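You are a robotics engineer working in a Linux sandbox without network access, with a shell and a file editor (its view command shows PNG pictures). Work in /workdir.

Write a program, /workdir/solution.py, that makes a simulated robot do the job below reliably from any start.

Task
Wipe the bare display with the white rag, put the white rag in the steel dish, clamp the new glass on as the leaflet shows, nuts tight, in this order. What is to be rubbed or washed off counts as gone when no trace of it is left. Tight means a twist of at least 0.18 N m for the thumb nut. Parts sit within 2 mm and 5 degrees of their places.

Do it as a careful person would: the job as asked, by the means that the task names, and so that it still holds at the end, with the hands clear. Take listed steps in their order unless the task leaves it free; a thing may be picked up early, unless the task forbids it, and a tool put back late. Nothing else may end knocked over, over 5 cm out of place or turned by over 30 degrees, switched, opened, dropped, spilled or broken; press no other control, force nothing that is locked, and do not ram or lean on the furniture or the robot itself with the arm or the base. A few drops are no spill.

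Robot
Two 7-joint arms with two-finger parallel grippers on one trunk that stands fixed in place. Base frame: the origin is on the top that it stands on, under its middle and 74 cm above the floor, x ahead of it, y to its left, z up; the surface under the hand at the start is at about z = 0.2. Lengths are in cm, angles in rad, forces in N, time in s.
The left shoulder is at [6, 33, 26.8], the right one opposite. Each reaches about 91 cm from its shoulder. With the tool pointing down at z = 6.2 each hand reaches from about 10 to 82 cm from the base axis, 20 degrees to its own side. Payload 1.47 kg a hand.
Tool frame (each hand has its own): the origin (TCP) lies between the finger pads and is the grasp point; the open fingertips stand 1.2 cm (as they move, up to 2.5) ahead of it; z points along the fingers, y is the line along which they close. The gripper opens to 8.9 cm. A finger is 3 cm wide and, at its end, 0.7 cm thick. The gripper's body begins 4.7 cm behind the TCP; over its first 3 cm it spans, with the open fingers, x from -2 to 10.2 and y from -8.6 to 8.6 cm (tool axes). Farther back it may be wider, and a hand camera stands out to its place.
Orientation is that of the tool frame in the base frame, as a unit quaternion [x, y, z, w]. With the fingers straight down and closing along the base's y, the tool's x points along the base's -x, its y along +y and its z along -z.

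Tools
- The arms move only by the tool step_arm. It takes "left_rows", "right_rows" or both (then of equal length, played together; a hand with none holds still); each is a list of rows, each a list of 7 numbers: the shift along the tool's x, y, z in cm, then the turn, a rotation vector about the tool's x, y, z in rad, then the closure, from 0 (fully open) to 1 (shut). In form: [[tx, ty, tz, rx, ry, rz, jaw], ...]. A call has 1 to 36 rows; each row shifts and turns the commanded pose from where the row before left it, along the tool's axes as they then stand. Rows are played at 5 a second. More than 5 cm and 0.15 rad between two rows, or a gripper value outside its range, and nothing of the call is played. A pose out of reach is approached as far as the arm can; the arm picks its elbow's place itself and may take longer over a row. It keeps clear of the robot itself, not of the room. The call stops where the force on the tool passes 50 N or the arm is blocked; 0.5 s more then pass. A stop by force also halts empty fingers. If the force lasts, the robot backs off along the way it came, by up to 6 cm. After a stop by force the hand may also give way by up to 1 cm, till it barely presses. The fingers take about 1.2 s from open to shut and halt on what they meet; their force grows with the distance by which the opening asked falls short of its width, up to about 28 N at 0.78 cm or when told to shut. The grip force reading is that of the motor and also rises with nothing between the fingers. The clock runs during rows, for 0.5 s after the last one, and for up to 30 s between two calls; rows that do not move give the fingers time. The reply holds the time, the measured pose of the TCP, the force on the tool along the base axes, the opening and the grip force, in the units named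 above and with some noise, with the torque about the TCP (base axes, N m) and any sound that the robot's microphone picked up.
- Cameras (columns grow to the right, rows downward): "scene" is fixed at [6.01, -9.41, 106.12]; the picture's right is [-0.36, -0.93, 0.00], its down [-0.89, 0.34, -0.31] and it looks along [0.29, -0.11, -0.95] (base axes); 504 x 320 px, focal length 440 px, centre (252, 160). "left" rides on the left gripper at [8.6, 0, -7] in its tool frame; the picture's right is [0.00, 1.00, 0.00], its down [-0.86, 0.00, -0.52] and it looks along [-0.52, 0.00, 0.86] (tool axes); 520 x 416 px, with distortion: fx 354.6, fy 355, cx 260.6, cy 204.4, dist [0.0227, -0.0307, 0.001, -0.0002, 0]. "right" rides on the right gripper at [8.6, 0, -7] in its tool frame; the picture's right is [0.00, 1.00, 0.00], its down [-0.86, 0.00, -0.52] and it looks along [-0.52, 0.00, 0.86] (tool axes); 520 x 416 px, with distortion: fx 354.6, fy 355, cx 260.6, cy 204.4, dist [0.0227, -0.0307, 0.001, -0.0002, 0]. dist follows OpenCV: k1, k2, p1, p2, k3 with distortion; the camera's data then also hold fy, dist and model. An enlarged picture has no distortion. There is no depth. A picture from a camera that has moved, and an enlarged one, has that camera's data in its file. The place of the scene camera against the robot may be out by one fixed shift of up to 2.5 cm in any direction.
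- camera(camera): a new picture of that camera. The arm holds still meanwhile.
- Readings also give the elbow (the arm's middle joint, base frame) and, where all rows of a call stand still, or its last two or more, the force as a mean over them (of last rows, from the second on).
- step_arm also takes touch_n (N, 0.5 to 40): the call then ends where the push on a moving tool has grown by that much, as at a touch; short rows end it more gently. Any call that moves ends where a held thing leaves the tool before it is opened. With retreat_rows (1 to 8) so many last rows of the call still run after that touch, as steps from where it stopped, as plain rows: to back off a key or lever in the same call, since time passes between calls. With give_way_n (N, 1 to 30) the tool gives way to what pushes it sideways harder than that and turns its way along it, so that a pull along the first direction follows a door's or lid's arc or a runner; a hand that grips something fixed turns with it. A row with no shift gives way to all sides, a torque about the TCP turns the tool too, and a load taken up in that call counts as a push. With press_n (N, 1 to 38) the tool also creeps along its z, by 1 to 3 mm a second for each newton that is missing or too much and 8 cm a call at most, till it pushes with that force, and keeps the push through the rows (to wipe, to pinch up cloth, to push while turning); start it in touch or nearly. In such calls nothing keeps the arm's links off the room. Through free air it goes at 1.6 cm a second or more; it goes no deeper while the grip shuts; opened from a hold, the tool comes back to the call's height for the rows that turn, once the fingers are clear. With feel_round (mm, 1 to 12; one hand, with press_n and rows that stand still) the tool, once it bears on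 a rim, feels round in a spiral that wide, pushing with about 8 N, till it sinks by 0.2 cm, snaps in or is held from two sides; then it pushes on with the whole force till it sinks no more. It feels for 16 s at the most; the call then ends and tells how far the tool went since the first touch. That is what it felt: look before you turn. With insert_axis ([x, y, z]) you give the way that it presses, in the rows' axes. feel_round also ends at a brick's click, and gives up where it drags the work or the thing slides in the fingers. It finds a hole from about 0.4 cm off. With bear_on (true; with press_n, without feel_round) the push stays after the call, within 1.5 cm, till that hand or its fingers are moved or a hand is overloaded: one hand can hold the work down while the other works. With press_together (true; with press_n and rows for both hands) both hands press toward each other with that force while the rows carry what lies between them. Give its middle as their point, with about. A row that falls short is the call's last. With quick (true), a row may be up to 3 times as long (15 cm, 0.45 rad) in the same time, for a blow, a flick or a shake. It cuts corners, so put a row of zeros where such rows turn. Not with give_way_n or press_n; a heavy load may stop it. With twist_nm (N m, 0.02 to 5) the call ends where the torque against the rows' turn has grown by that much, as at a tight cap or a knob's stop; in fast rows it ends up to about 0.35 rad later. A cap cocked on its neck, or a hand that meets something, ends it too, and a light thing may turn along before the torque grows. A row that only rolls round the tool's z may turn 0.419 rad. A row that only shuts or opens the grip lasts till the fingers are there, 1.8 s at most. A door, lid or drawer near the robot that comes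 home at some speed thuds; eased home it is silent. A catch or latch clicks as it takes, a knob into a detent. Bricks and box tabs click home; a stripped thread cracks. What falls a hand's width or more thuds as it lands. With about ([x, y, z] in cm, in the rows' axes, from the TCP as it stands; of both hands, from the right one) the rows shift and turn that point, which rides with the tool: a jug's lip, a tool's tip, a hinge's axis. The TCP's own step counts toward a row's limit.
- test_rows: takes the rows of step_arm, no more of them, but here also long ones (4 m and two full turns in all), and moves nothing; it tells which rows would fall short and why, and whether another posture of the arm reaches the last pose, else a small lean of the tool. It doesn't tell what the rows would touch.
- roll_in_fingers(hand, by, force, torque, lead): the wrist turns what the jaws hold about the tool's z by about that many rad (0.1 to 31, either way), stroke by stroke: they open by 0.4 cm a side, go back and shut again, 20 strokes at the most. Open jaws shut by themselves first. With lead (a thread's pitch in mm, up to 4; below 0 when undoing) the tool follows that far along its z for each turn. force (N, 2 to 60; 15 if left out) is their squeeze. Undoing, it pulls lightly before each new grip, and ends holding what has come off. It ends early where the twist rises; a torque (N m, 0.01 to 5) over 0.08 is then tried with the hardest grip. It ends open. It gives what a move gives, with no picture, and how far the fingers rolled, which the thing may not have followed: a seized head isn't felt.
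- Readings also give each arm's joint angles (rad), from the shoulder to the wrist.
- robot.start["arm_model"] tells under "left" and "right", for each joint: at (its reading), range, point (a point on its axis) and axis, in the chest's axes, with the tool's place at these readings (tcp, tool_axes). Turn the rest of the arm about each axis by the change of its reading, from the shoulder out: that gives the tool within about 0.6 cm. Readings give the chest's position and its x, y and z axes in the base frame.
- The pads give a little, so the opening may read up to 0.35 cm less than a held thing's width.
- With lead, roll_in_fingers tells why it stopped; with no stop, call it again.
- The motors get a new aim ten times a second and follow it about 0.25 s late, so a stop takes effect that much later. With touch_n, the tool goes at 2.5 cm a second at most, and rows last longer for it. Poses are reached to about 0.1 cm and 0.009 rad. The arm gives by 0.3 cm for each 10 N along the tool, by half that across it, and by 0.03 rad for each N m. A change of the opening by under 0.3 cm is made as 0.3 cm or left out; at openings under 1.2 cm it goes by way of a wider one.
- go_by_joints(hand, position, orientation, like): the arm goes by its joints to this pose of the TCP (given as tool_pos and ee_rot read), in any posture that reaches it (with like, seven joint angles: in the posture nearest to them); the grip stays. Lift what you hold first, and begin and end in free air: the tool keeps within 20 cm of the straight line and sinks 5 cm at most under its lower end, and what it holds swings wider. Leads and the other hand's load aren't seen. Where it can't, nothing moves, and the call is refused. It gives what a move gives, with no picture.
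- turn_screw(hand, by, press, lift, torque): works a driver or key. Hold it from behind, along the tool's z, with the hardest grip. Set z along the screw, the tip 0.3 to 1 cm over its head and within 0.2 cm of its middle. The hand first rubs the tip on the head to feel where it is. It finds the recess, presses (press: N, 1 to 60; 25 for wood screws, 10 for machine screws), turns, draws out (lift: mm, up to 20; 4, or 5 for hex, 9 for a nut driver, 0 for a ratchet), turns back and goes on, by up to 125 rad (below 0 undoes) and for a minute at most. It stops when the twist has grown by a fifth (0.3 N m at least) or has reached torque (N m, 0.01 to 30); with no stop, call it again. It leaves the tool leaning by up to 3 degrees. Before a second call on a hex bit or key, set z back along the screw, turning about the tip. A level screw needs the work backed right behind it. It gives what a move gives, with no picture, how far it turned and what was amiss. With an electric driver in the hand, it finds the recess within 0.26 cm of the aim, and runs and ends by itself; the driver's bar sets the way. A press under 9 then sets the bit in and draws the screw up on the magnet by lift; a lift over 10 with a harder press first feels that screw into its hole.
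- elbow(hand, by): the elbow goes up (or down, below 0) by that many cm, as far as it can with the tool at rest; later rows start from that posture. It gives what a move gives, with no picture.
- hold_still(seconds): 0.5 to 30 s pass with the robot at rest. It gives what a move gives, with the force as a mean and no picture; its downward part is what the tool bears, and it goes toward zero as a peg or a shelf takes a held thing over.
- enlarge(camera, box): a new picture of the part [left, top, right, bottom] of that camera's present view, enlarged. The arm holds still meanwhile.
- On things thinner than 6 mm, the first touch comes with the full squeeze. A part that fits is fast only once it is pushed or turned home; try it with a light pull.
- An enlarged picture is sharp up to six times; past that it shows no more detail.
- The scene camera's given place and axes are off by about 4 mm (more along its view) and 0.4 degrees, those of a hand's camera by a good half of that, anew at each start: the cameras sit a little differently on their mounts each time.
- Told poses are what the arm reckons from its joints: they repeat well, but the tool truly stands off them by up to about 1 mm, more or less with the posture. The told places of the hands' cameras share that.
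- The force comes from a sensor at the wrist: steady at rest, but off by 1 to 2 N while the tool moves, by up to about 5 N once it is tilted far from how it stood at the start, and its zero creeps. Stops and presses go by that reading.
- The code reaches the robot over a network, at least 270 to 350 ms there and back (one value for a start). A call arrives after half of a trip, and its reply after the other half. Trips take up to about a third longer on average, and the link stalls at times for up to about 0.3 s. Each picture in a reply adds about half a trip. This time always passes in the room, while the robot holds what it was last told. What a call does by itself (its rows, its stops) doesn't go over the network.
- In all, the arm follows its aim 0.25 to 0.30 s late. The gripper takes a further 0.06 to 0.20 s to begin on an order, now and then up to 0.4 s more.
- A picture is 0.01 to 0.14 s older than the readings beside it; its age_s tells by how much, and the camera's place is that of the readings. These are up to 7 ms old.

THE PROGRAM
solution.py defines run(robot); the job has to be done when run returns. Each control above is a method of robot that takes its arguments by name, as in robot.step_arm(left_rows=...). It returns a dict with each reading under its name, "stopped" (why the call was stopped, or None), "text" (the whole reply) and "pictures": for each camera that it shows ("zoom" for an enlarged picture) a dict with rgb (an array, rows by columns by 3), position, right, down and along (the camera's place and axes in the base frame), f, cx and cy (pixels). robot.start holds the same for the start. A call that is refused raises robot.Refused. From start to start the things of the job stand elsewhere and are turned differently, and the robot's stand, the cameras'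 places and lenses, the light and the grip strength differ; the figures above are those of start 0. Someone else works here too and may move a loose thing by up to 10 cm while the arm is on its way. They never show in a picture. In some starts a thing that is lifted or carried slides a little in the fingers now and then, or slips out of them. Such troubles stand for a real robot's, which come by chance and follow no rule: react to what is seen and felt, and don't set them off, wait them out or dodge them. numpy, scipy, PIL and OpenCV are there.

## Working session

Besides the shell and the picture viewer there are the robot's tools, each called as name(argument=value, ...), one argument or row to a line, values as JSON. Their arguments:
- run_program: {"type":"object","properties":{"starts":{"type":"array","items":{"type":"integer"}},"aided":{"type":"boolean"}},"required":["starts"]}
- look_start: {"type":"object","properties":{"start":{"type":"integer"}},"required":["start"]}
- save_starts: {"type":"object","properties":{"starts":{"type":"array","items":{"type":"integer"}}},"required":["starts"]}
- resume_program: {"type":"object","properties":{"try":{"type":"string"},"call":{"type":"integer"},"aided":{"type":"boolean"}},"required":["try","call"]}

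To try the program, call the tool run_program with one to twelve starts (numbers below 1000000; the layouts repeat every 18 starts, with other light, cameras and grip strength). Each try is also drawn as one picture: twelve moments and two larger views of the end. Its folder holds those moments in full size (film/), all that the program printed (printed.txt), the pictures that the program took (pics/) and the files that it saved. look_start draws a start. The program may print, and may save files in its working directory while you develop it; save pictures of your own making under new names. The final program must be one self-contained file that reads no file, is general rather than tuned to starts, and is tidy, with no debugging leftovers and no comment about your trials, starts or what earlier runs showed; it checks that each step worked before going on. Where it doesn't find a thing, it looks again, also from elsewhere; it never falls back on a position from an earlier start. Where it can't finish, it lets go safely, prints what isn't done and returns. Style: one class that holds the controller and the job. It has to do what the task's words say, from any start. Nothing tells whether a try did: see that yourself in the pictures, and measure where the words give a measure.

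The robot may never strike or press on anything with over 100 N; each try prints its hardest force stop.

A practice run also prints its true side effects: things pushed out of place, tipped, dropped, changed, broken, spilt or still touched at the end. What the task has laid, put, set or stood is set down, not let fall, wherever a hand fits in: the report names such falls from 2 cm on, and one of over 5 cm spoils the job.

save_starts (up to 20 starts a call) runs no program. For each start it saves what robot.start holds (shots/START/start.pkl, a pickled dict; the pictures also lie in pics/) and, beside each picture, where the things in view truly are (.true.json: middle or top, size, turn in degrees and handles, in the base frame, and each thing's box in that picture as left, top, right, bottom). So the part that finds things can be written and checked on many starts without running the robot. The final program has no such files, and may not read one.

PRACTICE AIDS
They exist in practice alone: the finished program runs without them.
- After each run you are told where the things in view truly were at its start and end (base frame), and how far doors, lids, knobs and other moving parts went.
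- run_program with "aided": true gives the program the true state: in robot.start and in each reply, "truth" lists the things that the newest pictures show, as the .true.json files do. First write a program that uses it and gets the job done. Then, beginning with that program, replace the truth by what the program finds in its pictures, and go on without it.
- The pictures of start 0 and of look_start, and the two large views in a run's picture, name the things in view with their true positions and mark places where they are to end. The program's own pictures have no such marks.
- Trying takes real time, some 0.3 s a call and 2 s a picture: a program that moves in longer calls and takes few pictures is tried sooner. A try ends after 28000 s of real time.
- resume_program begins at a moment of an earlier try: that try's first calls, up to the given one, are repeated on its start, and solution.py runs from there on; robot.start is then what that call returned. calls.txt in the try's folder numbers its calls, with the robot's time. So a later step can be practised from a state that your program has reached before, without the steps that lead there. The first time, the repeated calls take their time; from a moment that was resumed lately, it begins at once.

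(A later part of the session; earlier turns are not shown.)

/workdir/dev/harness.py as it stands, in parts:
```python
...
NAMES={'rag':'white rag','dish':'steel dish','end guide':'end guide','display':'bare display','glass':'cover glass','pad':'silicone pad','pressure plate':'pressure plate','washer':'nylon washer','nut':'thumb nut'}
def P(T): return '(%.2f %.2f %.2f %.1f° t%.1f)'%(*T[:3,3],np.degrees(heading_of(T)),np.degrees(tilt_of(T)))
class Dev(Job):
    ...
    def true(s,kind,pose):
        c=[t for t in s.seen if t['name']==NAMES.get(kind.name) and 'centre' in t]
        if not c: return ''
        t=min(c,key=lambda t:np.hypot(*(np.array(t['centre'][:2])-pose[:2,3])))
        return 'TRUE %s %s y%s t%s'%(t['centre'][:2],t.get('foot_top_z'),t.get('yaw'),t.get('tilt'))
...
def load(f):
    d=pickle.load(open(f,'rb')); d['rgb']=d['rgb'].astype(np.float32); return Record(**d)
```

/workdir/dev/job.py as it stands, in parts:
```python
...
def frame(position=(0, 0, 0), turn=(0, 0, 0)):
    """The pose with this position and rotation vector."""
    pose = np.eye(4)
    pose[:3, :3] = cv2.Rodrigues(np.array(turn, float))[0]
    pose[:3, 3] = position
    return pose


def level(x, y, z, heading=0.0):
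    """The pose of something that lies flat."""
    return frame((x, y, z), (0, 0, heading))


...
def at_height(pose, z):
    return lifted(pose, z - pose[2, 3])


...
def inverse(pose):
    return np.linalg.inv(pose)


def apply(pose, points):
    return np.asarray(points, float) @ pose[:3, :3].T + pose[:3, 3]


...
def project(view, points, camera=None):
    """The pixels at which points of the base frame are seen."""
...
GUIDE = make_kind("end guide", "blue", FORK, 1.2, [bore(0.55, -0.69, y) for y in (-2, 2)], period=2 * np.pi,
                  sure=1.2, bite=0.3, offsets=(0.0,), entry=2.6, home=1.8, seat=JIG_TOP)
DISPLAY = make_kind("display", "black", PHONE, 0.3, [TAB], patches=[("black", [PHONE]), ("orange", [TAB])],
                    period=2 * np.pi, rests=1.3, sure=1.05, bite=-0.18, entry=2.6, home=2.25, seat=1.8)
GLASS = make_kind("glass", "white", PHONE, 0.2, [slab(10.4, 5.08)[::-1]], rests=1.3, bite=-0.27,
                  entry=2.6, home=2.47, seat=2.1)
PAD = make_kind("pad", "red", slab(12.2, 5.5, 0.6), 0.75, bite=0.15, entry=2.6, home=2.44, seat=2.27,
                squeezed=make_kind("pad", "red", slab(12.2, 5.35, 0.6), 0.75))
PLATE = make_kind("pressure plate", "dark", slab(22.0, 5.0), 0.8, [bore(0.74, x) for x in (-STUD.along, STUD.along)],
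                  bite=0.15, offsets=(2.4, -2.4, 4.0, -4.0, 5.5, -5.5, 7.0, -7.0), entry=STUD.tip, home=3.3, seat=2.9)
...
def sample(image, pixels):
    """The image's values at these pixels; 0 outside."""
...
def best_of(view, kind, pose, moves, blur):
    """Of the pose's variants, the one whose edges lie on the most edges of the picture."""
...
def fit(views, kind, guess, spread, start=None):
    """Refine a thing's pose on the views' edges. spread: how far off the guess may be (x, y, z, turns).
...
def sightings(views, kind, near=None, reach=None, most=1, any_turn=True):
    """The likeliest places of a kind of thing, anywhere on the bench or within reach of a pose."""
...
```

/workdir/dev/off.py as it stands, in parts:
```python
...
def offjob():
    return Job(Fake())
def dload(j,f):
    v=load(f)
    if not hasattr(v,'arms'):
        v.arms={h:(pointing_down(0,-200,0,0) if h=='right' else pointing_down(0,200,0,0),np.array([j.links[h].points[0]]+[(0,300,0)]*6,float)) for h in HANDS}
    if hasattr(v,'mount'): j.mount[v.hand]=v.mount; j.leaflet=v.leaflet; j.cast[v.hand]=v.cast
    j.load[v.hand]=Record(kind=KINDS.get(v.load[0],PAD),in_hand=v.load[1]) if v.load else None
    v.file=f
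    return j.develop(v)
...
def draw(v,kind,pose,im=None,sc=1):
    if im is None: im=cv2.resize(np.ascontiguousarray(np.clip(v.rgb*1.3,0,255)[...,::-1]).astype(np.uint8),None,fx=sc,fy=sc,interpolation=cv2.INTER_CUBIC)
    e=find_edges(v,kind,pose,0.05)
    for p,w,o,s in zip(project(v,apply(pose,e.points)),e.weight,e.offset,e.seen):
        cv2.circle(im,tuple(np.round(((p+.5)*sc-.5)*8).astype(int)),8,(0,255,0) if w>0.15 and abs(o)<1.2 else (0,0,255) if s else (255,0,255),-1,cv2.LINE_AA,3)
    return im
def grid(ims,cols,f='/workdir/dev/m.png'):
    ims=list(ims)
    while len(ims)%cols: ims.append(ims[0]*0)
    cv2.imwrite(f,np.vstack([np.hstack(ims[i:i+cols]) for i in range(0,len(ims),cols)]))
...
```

```bash
cd /workdir && cat > dev/m4.py <<'EOF'
from off import *
ims=[]
for run,n in ((303,24),(307,24),(308,31),(311,27),(312,19),(313,20),(314,26),(305,31),(304,49),(306,None),(310,18),(309,35)):
    fs=sorted(glob.glob(f'/workdir/runs/026_start{run}/v*pkl')); f=fs[n-1] if n else fs[-1]
    v=load(f); im=np.ascontiguousarray(np.clip(v.rgb*1.2,0,255)[...,::-1]).astype(np.uint8)
    cv2.putText(im,f'{run} {os.path.basename(f)[:12]}',(5,20),0,.7,(0,255,255),2); ims.append(cv2.resize(im,None,fx=.85,fy=.85,interpolation=cv2.INTER_AREA))
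grid(ims,4)
EOF
cd dev && python3 m4.py; cd ..; sed -n '/DROP 0.3/,$p' runs/026_start311/log.txt | cut -c15-200 | head -22; sed -n '/pressure plate 1.0/,$p' runs/026_start313/log.txt | cut -c15-200 | head -24; grep -B4 -A8 -m1 LOST runs/026_start306/log.txt | cut -c15-200
```

```text
   DROP 0.3 (26.77 0.63 9.81 -15.9° t0.3)
    LOST in step_arm None [[27.94, 47.94, 21.96], [26.79, 0.63, 9.82]] [8.88, 5.13]
ass slipped out of the fingers.
   spot 26 glass 1.0 False (26.74 0.59 0.20 163.9° t0.0) 0.54+0.67/1.00 0.25+0.14/1.00  
   spot 26 glass 12.0 True (26.39 -1.17 1.26 156.5° t0.1) 0.85+0.98/1.00 0.52+0.67/1.00  TRUE [26.3, -1.1] [1.3, 1.5] y-24.0 t0
   spot 27 glass 1.0 True (26.41 -1.16 1.29 156.5° t0.1) 0.95+1.00/1.00 0.39+0.25/1.00  TRUE [26.3, -1.1] [1.3, 1.5] y-24.0 t0
   take ('right', 'folded') (26.39 -1.17 3.17 -23.5° t0.0) open 7.1 merit 4.19
   grip 5.37 5.0 (26.51 -1.13 3.63 -23.5° t0.1) [-0.3, -1.5, 12.0]
    LOST in step_arm stopped in row 3 (right hand): the held thing left the tool; the commanded pose is now the measured one [[27.95, 47.94, 21.96], [26.36, -1.15, 7.07]] [8.88, 5.08]
ass slipped out of the fingers.
   spot 28 glass 1.0 False (26.36 -1.15 0.20 156.3° t0.0) 0.51+0.65/1.00 0.25+0.13/1.00  
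   spot 28 glass 12.0 True (26.38 -1.15 1.26 156.5° t0.2) 0.85+1.00/1.00 0.49+0.65/1.00  TRUE [26.3, -1.1] [1.3, 1.5] y-24.0 t0
   spot 29 glass 1.0 True (26.38 -1.15 1.26 156.5° t0.1) 0.95+1.00/1.00 0.40+0.25/1.00  TRUE [26.3, -1.1] [1.3, 1.5] y-24.0 t0
   take ('right', 'folded') (26.38 -1.15 3.17 -23.5° t0.0) open 7.1 merit 4.20
   grip 5.32 5.2 (26.46 -1.06 3.62 -23.7° t0.1) [-0.3, -1.8, 11.2]
    LOST in step_arm stopped in row 3 (right hand): the held thing left the tool; the commanded pose is now the measured one [[27.95, 47.94, 21.96], [26.34, -1.18, 7.07]] [8.88, 5.08]
ass slipped out of the fingers.
   spot 30 glass 1.0 False (26.34 -1.18 0.20 156.3° t0.0) 0.49+0.66/1.00 0.25+0.16/1.00  
   spot 30 glass 12.0 True (26.40 -1.11 1.29 156.6° t0.2) 0.83+1.00/1.00 0.48+0.66/1.00  TRUE [26.3, -1.1] [1.3, 1.5] y-24.0 t0
   spot 31 glass 1.0 True (26.41 -1.11 1.28 156.6° t0.1) 0.95+1.00/1.00 0.39+0.26/1.00  TRUE [26.3, -1.1] [1.3, 1.5] y-24.0 t0
   take ('right', 'folded') (26.40 -1.11 3.17 -23.4° t0.0) open 7.1 merit 4.20
   grip 5.37 5.0 (26.46 -1.05 3.64 -23.7° t0.1) [-0.4, -1.7, 11.2]
   spot 62 pressure plate 1.0 True (19.65 -34.07 0.22 92.3° t0.4) 0.57+0.98/0.54  TRUE [19.7, -34.1] [0.0, 1.2] y-88.0 t4
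   take ('right', 'folded') (19.95 -41.32 2.61 92.5° t0.0) open 6.4 merit -0.73
   grip 4.4 0.0 (19.92 -41.10 2.60 92.4° t0.0) [-0.5, -0.5, 0.2]
   grip 6.4 0.1 (19.92 -41.10 2.60 92.4° t0.0) [-0.2, -0.3, 0.1]
ngers did not close on the pressure plate.
   spot 63 pressure plate 1.0 False (19.65 -34.07 0.22 92.3° t0.4) 0.52+0.17/0.71  
   spot 63 pressure plate 12.0 False (19.65 -34.07 0.22 92.3° t0.4) 0.54+0.41/0.38  
   spot 64 pressure plate 14.0 False (19.65 -34.07 0.22 92.3° t0.4) 0.55+0.71/0.80  
   spot 64 pressure plate None False (19.65 -34.07 0.22 92.3° t0.4) 0.56+0.71/0.81  
   spot 65 pressure plate 14.0 False (19.65 -34.07 0.22 92.3° t0.4) 0.60+0.47/0.79  
   spot 65 pressure plate None False (19.65 -34.07 0.22 92.3° t0.4) 0.61+0.68/0.79  
   spot 66 pressure plate 14.0 False (19.65 -34.07 0.22 92.3° t0.4) 0.50+0.29/0.51  
   spot 66 pressure plate None False (19.65 -34.07 0.22 92.3° t0.4) 0.50+0.28/0.51  
   spot 67 pressure plate 14.0 False (19.65 -34.07 0.22 92.3° t0.4) 0.54+0.41/0.80  
   spot 67 pressure plate None False (19.65 -34.07 0.22 92.3° t0.4) 0.55+0.44/0.80  
   spot 68 pressure plate 14.0 True (13.09 -38.86 0.22 90.6° t0.5) 0.55+1.00/0.41  TRUE [13.1, -39.0] [0.0, 0.8] y-89.0 t0
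   spot 69 pressure plate 1.0 True (13.09 -38.97 0.06 90.5° t0.4) 0.77+0.84/0.76  TRUE [13.1, -39.0] [0.0, 0.8] y-89.0 t0
   take ('right', 'folded') (13.17 -45.86 2.61 -89.4° t0.0) open 6.4 merit -0.68
   grip 5.0 16.6 (13.15 -45.94 2.64 -89.4° t0.1) [-0.8, -0.7, 1.4]
    LOST in step_arm stopped in row 4 (right hand): the held thing left the tool; the commanded pose is now the measured one [[27.98, 48.03, 21.99], [13.2, -45.94, 9.91]] [6.73, 4.37]
essure plate slipped out of the fingers.
   spot 70 pressure plate 1.0 True (12.67 -39.91 0.19 84.6° t0.0) 0.70+0.82/0.79  TRUE [12.7, -39.7] [0.0, 0.8] y-96.0 t0
   spot 71 pressure plate 1.0 True (12.68 -39.58 0.06 84.3° t0.4) 0.75+0.85/0.77  TRUE [12.7, -39.7] [0.0, 0.8] y-96.0 t0
   take ('right', 'folded') (12.16 -45.38 2.61 -95.4° t0.0) open 6.4 merit -0.23
   spot 45 nut 1.0 True (42.57 9.01 0.33 0.0° t0.0) 0.96+0.96/1.00 0.04+0.17/1.00  TRUE [42.7, 9.1] [0.2, 1.6] y-75.0 t0
   take ('right', 'folded') (42.76 9.27 2.98 -180.0° t0.0) open 4.1 merit 4.20
   grip 2.68 16.8 (42.55 8.92 2.99 179.8° t0.3) [0.4, -0.1, 0.0]
   hold 46 (-0.19 0.05 0.01 -0.0° t0.8) 0.98/1.00 at (42.76 8.99 7.06 179.8° t1.1) TRUE [42.8, 9.1] [7.0, 8.5] y-66.0 t1
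    LOST in go_by_joints stopped (right hand): the held thing left the tool; the commanded pose is now the measured one [[28.0, 47.98, 22.02], [41.27, 0.8, 14.06]] [8.87, 2.07]
t slipped out of the fingers.
   spot 47 nut 1.0 False (41.79 0.59 0.20 142.2° t0.0) 0.00+0.00/1.00 0.00+0.00/0.90  
   spot 47 nut 12.0 False (41.79 0.59 0.20 142.2° t0.0) 0.00+0.00/0.00 0.00+0.00/0.00  
   spot 48 nut 14.0 False (41.79 0.59 0.20 142.2° t0.0) 0.00+0.00/0.00 0.00+0.00/0.00  
   spot 48 nut None False (41.79 0.59 0.20 142.2° t0.0) 0.38+0.93/0.31 0.57+0.41/0.77  
   spot 49 nut 14.0 False (41.79 0.59 0.20 142.2° t0.0) 0.00+0.00/0.00 0.00+0.00/0.00  
   spot 49 nut None False (41.79 0.59 0.20 142.2° t0.0) 0.00+0.59/0.35 0.00+0.29/0.88  
   spot 50 nut 14.0 False (41.79 0.59 0.20 142.2° t0.0) 0.00+0.33/0.83 0.00+0.00/0.12  
```

View /workdir/dev/m.png

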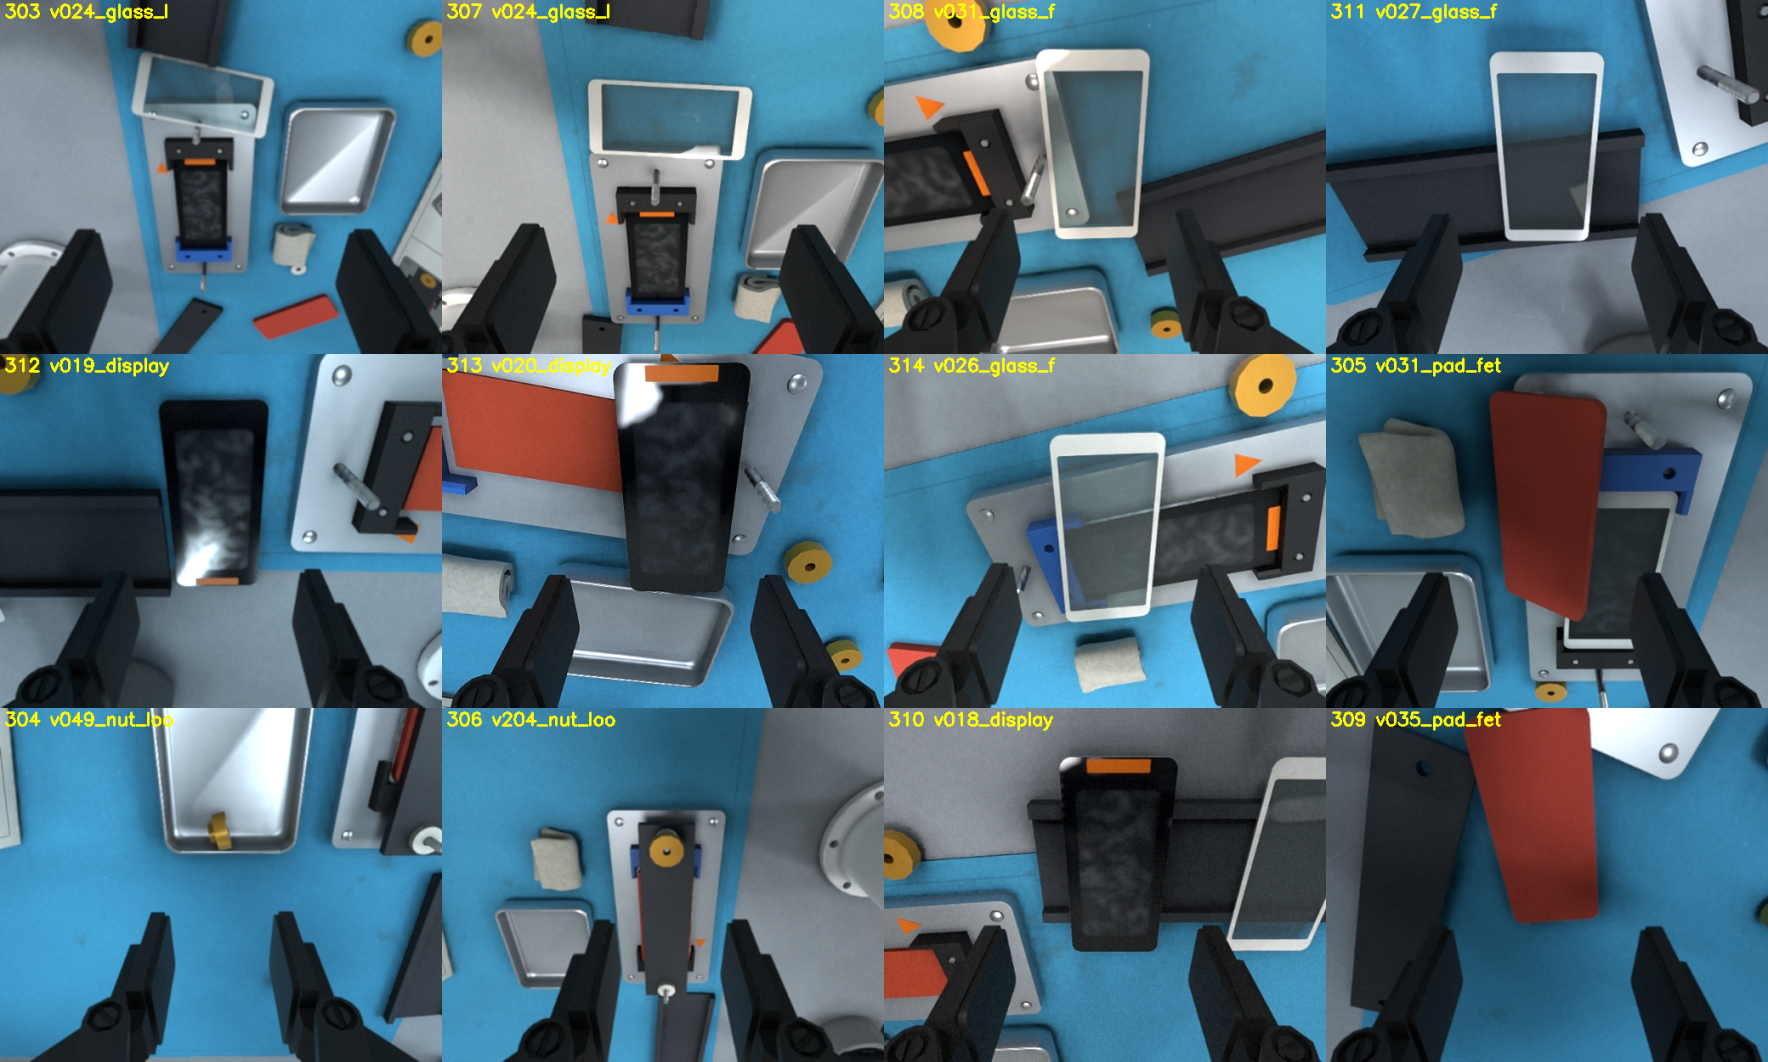

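```bash
cd /workdir && python3 - <<'EOF'
import json,glob
f=glob.glob('shots/0/**/*scene*.true.json',recursive=True)+glob.glob('shots/0/*.true.json')
print(f)
d=json.load(open(f[0]))
for t in (d if isinstance(d,list) else d.get('things',d)):
    print({k:v for k,v in t.items() if k!='box'})
EOF
cat > dev/m5.py <<'EOF'
from off import *
j=offjob(); ims=[]
for run,n,z in (('311',27,1.3),('312',19,1.3),('308',31,1.3)):
    f=glob.glob(f'/workdir/runs/026_start{run}/v{n:03d}_*')[0]; v=dload(j,f)
    st=pickle.load(open(f'/workdir/runs/026_start{run}/state06.st','rb')); R=at_height(st['rest'],0)
    cell=0.04; x,y=np.meshgrid(np.arange(-14,14,cell),np.arange(-6,6,cell))
    im=np.clip(sample(v.rgb,project(v,apply(R,np.stack([x,y,0*x+z],-1))))*1.8,0,255).astype(np.uint8)[...,::-1].copy()
    for a in range(-14,14): cv2.line(im,(int((a+14)/cell),0),(int((a+14)/cell),12 if a%5 else 30),(0,255,255))
    for a in range(-6,6): 
        for xx in range(0,700,100): cv2.line(im,(xx,int((a+6)/cell)),(xx+(8 if a else 25),int((a+6)/cell)),(0,255,255))
    ims.append(im)
v=load(glob.glob('/workdir/runs/026_start304/v049*')[0]); c=cv2.resize(np.clip(v.rgb[105:180,220:300]*1.3,0,255).astype(np.uint8)[...,::-1],(320,300),interpolation=cv2.INTER_CUBIC)
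im=ims[0]*0; im[:,:320]=c
for f in sorted(glob.glob('/workdir/runs/026_start304/v0[5-6]*fetch*'))[:1]:
    v=load(f); im[:,320:695]=cv2.resize(np.clip(v.rgb*1.3,0,255).astype(np.uint8)[...,::-1],(375,300))
ims.append(im); grid(ims,2)
EOF
cd dev; python3 m5.py
```

```text
['shots/0/pics/000_scene.true.json']
{'name': 'white rag', 'centre': [38.9, -31.4, 1.5], 'corners': [[40.5, -33.9, 2.7], [41.4, -29.4, 1.6], [36.9, -28.8, 2.0], [37.0, -33.9, 1.8]], 'top_z': 2.7, 'own_corners': [[40.5, -28.7, 2.2], [41.4, -29.4, 1.6], [41.2, -29.4, 1.0], [39.9, -29.1, 0.5]], 'lies_open': 0.31}
{'name': 'bare display', 'centre': [25.2, -6.4, 1.5], 'size': [12.4, 5.7, 0.3], 'yaw': -3.0, 'tilt': 0, 'foot_top_z': [1.3, 1.6]}
{'name': 'dish', 'top': [41.5, -19.8, 0.6], 'size': [11.9, 9.4], 'yaw': -90.0}
{'name': 'end guide', 'centre': [29.3, -68.9, 0.7], 'size': [3.2, 6.8, 1.2], 'yaw': 98.0, 'tilt': 4, 'foot_top_z': [0.0, 1.5]}
{'name': 'cover glass', 'centre': [25.8, 4.6, 1.4], 'size': [12.4, 5.7, 0.2], 'yaw': -3.0, 'tilt': 0, 'foot_top_z': [1.3, 1.5]}
{'name': 'silicone pad', 'centre': [39.5, -45.8, 0.6], 'size': [12.2, 5.5, 0.7], 'yaw': 40.0, 'tilt': 0, 'foot_top_z': [0.2, 0.9]}
{'name': 'pressure plate', 'centre': [19.2, -51.3, 0.6], 'size': [22.0, 5.0, 0.8], 'yaw': 13.0, 'tilt': 1, 'foot_top_z': [0.0, 1.2]}
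{'name': 'nylon washer', 'centre': [39.6, -36.8, 0.5], 'size': [2.0, 2.0, 0.5], 'yaw': -12.0, 'tilt': 0, 'foot_top_z': [0.2, 0.7]}
{'name': 'nylon washer', 'centre': [34.6, -54.9, 0.5], 'size': [2.0, 2.0, 0.5], 'yaw': 113.0, 'tilt': 0, 'foot_top_z': [0.2, 0.7]}
{'name': 'thumb nut', 'centre': [47.2, -4.2, 0.9], 'size': [2.8, 2.8, 1.4], 'yaw': 62.0, 'tilt': 0, 'foot_top_z': [0.2, 1.6]}
{'name': 'thumb nut', 'centre': [42.7, 9.1, 0.9], 'size': [2.8, 2.8, 1.4], 'yaw': -75.0, 'tilt': 0, 'foot_top_z': [0.2, 1.6]}
{'name': 'steel dish', 'centre': [41.5, -19.8, 1.3], 'size': [12.5, 10.0, 2.2], 'yaw': -90.0, 'tilt': 0, 'foot_top_z': [0.2, 2.4]}
{'name': 'glass rest', 'centre': [25.6, -0.4, 0.8], 'size': [20.0, 7.8, 1.1], 'yaw': -93.0, 'tilt': 0, 'foot_top_z': [0.2, 1.3]}
{'name': 'leaflet', 'centre': [61.4, -36.8, 13.5], 'size': [42.0, 19.3, 26.5], 'yaw': -101.0, 'tilt': 0, 'foot_top_z': [0.2, 26.7]}
{'name': 'stock carton', 'centre': [65.1, 26.4, 7.5], 'size': [19.0, 10.0, 3.0], 'yaw': 3.0, 'tilt': 0, 'foot_top_z': [6.0, 9.0]}
{'name': 'stock carton', 'centre': [65.3, 26.7, 4.5], 'size': [19.0, 10.0, 3.0], 'yaw': 0.0, 'tilt': 0, 'foot_top_z': [3.0, 6.0]}
```

View /workdir/dev/m.png

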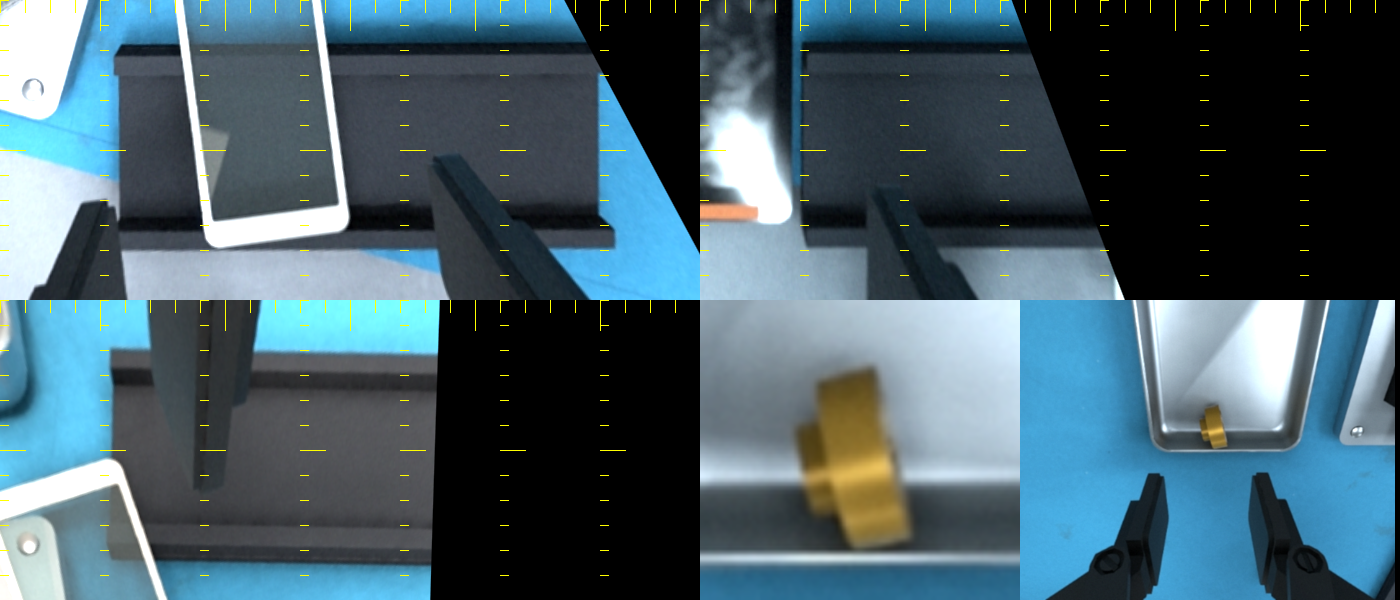

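```bash
cd /workdir && cat > dev/m6.py <<'EOF'
from off import *
import time
def tumbled(view, kind, pose):
    rng = np.random.default_rng(0)
    for scale in (1, 1, 0.8, 0.6, 0.45, 0.3, 0.2, 0.12):
        ray = apply(inverse(pose), view.camera[:3, 3]); ray/=np.linalg.norm(ray)
        steps = rng.normal(size=(300, 6)) * scale * (0.3, 0.3, 0.9, 0.16, 0.09, 0.06); steps[0]=0
        pose = best_of(view, kind, pose, [frame((x, y, 0) + d * ray, turn) for x, y, d, *turn in steps], 0.03+0.22 * scale)
    return fit([view], kind, pose, (0.3, 0.3, 0.3, 0.05, 0.05, 0.05))
j=offjob(); ims=[]
CASES=[('026',303,23,GLASS),('026',303,24,GLASS),('026',307,23,GLASS),('026',307,24,GLASS),('026',308,15,GUIDE),('026',308,30,GLASS),('026',309,21,DISPLAY),('026',309,35,PAD),('026',310,18,DISPLAY),('026',312,19,DISPLAY),('026',313,19,DISPLAY),('026',313,20,DISPLAY),('026',313,62,PLATE),('026',314,25,GLASS),('026',314,26,GLASS),('026',305,30,PAD),('026',305,31,PAD),('024',141,30,DISPLAY),('024',141,31,DISPLAY),('026',308,23,DISPLAY)]
if __name__=='__main__':
  for b,run,n,kind in CASES:
    v=dload(j,glob.glob(f'/workdir/runs/{b}_start{run}/v{n:03d}_*')[0])
    t=[t for t in v.now if t['name']==NAMES[kind.name]]
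    if not t: print(run,n,'no truth'); continue
    t=t[0]; near=level(*t['centre'][:2],0.2); t0=time.time(); out=[]
    for z in (0.2,1.4,2.6):
        s=sightings([v],kind,at_height(near,z),12.0)[0]; r=tumbled(v,kind,s.pose); r.score=s.score; r.first=s.support; out.append(r)
    r=max(out,key=lambda r:r.support)
    print(run,n,kind.name,' '.join('%.2f:%.2f>%.2f'%(o.score,o.first,o.support) for o in out),P(r.pose@frame((0,0,kind.size[2]/2))),'%.2f'%r.seen,t['centre'],t['yaw'],t['tilt'],'%.1fs'%(time.time()-t0))
    ims.append(cv2.resize(draw(v,kind,r.pose),None,fx=.7,fy=.7,interpolation=cv2.INTER_AREA))
  grid(ims,5)
EOF
cd dev; python3 m6.py
```

```text
303 23 glass 0.33:0.34>0.41 0.31:0.38>0.30 0.38:0.41>0.44 (29.00 -11.74 3.85 -2.4° t18.7) 0.79 [28.6, -7.7, 1.7] -12.0 30 1.2s
303 24 glass 0.35:0.53>0.98 0.52:0.72>0.98 0.45:0.73>0.98 (28.65 -7.55 1.73 168.2° t31.3) 1.00 [28.6, -7.7, 1.7] -12.0 30 1.2s
307 23 glass 0.55:0.74>0.99 0.50:0.51>0.99 0.36:0.46>0.53 (28.93 -5.98 0.92 177.4° t13.2) 1.00 [29.0, -6.1, 0.9] -3.0 14 1.2s
307 24 glass 0.49:0.66>0.99 0.61:0.65>0.75 0.42:0.51>0.99 (29.10 -6.17 0.93 177.3° t13.2) 1.00 [29.0, -6.1, 0.9] -3.0 14 1.2s
308 15 end guide 0.76:0.33>1.00 0.74:0.47>1.00 0.69:0.24>0.87 (32.57 -36.34 1.26 92.6° t7.8) 1.00 [32.4, -36.4, 1.3] -88.0 8 1.0s
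308 30 glass 0.36:0.62>0.94 0.56:0.94>0.65 0.37:0.63>0.94 (28.77 -7.26 1.43 170.5° t1.5) 0.89 [28.7, -7.3, 1.4] -10.0 2 1.3s
309 21 display 0.62:0.42>0.94 0.68:0.91>0.94 0.58:0.47>0.93 (30.69 3.18 1.41 18.1° t0.5) 1.00 [30.6, 3.3, 1.5] 18.0 0 3.3s
309 35 pad 0.86:0.54>0.99 0.67:0.59>0.99 0.48:0.54>0.99 (28.56 -36.63 1.28 119.1° t6.0) 0.88 [28.5, -36.5, 1.2] -61.0 6 1.1s
310 18 display 0.60:0.52>0.95 0.67:0.95>0.95 0.55:0.34>0.65 (21.00 -6.82 1.41 -4.5° t0.8) 1.00 [20.9, -6.8, 1.5] -5.0 0 3.2s
312 19 display 0.30:0.81>0.81 0.22:0.31>0.80 0.20:0.50>0.39 (19.69 -9.02 0.26 -178.5° t1.1) 1.00 [20.0, -8.8, 0.4] 1.0 0 3.3s
313 19 display 0.39:0.67>0.88 0.49:0.39>0.89 0.54:0.86>0.89 (29.72 -9.01 2.83 10.1° t2.4) 0.86 [29.7, -9.0, 2.8] 10.0 2 3.3s
313 20 display 0.57:0.43>0.84 0.61:0.50>0.88 0.68:0.87>0.87 (29.71 -9.00 2.80 10.0° t2.0) 1.00 [29.7, -9.0, 2.8] 10.0 2 3.3s
313 62 pressure plate 0.55:0.98>1.00 0.48:0.47>1.00 0.41:0.42>1.00 (19.65 -34.12 0.74 92.3° t3.3) 0.54 [19.7, -34.1, 0.6] -88.0 4 3.0s
314 25 glass 0.40:0.34>0.70 0.36:0.66>1.00 0.75:0.86>1.00 (26.49 -23.86 2.54 166.6° t6.3) 1.00 [26.4, -23.7, 2.5] -13.0 6 1.2s
314 26 glass 0.42:0.51>0.60 0.39:0.66>1.00 0.76:0.80>1.00 (26.51 -23.84 2.55 166.6° t6.4) 1.00 [26.4, -23.7, 2.5] -13.0 6 1.2s
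305 30 pad 0.79:0.68>0.66 0.63:0.20>1.00 0.49:0.44>1.00 (32.14 -29.55 2.55 89.0° t30.2) 1.00 [32.2, -29.7, 2.6] -91.0 30 1.2s
305 31 pad 0.83:0.41>1.00 0.74:0.43>1.00 0.55:0.30>1.00 (32.14 -29.59 2.54 89.0° t29.9) 1.00 [32.2, -29.7, 2.6] -91.0 30 1.2s
141 30 display 0.56:0.31>0.54 0.69:0.41>0.88 0.76:0.61>0.88 (29.05 -20.03 2.34 -90.2° t10.0) 1.00 [29.0, -20.1, 2.4] -90.0 9 3.3s
141 31 display 0.57:0.49>0.55 0.70:0.50>0.85 0.74:0.66>0.87 (29.02 -20.02 2.32 -90.2° t9.8) 1.00 [29.0, -20.1, 2.4] -90.0 9 3.5s
308 23 display 0.54:0.41>0.85 0.57:0.84>0.84 0.47:0.30>0.87 (35.09 -1.32 1.39 10.5° t0.6) 1.00 [35.0, -1.3, 1.5] 10.0 0 3.4s
```

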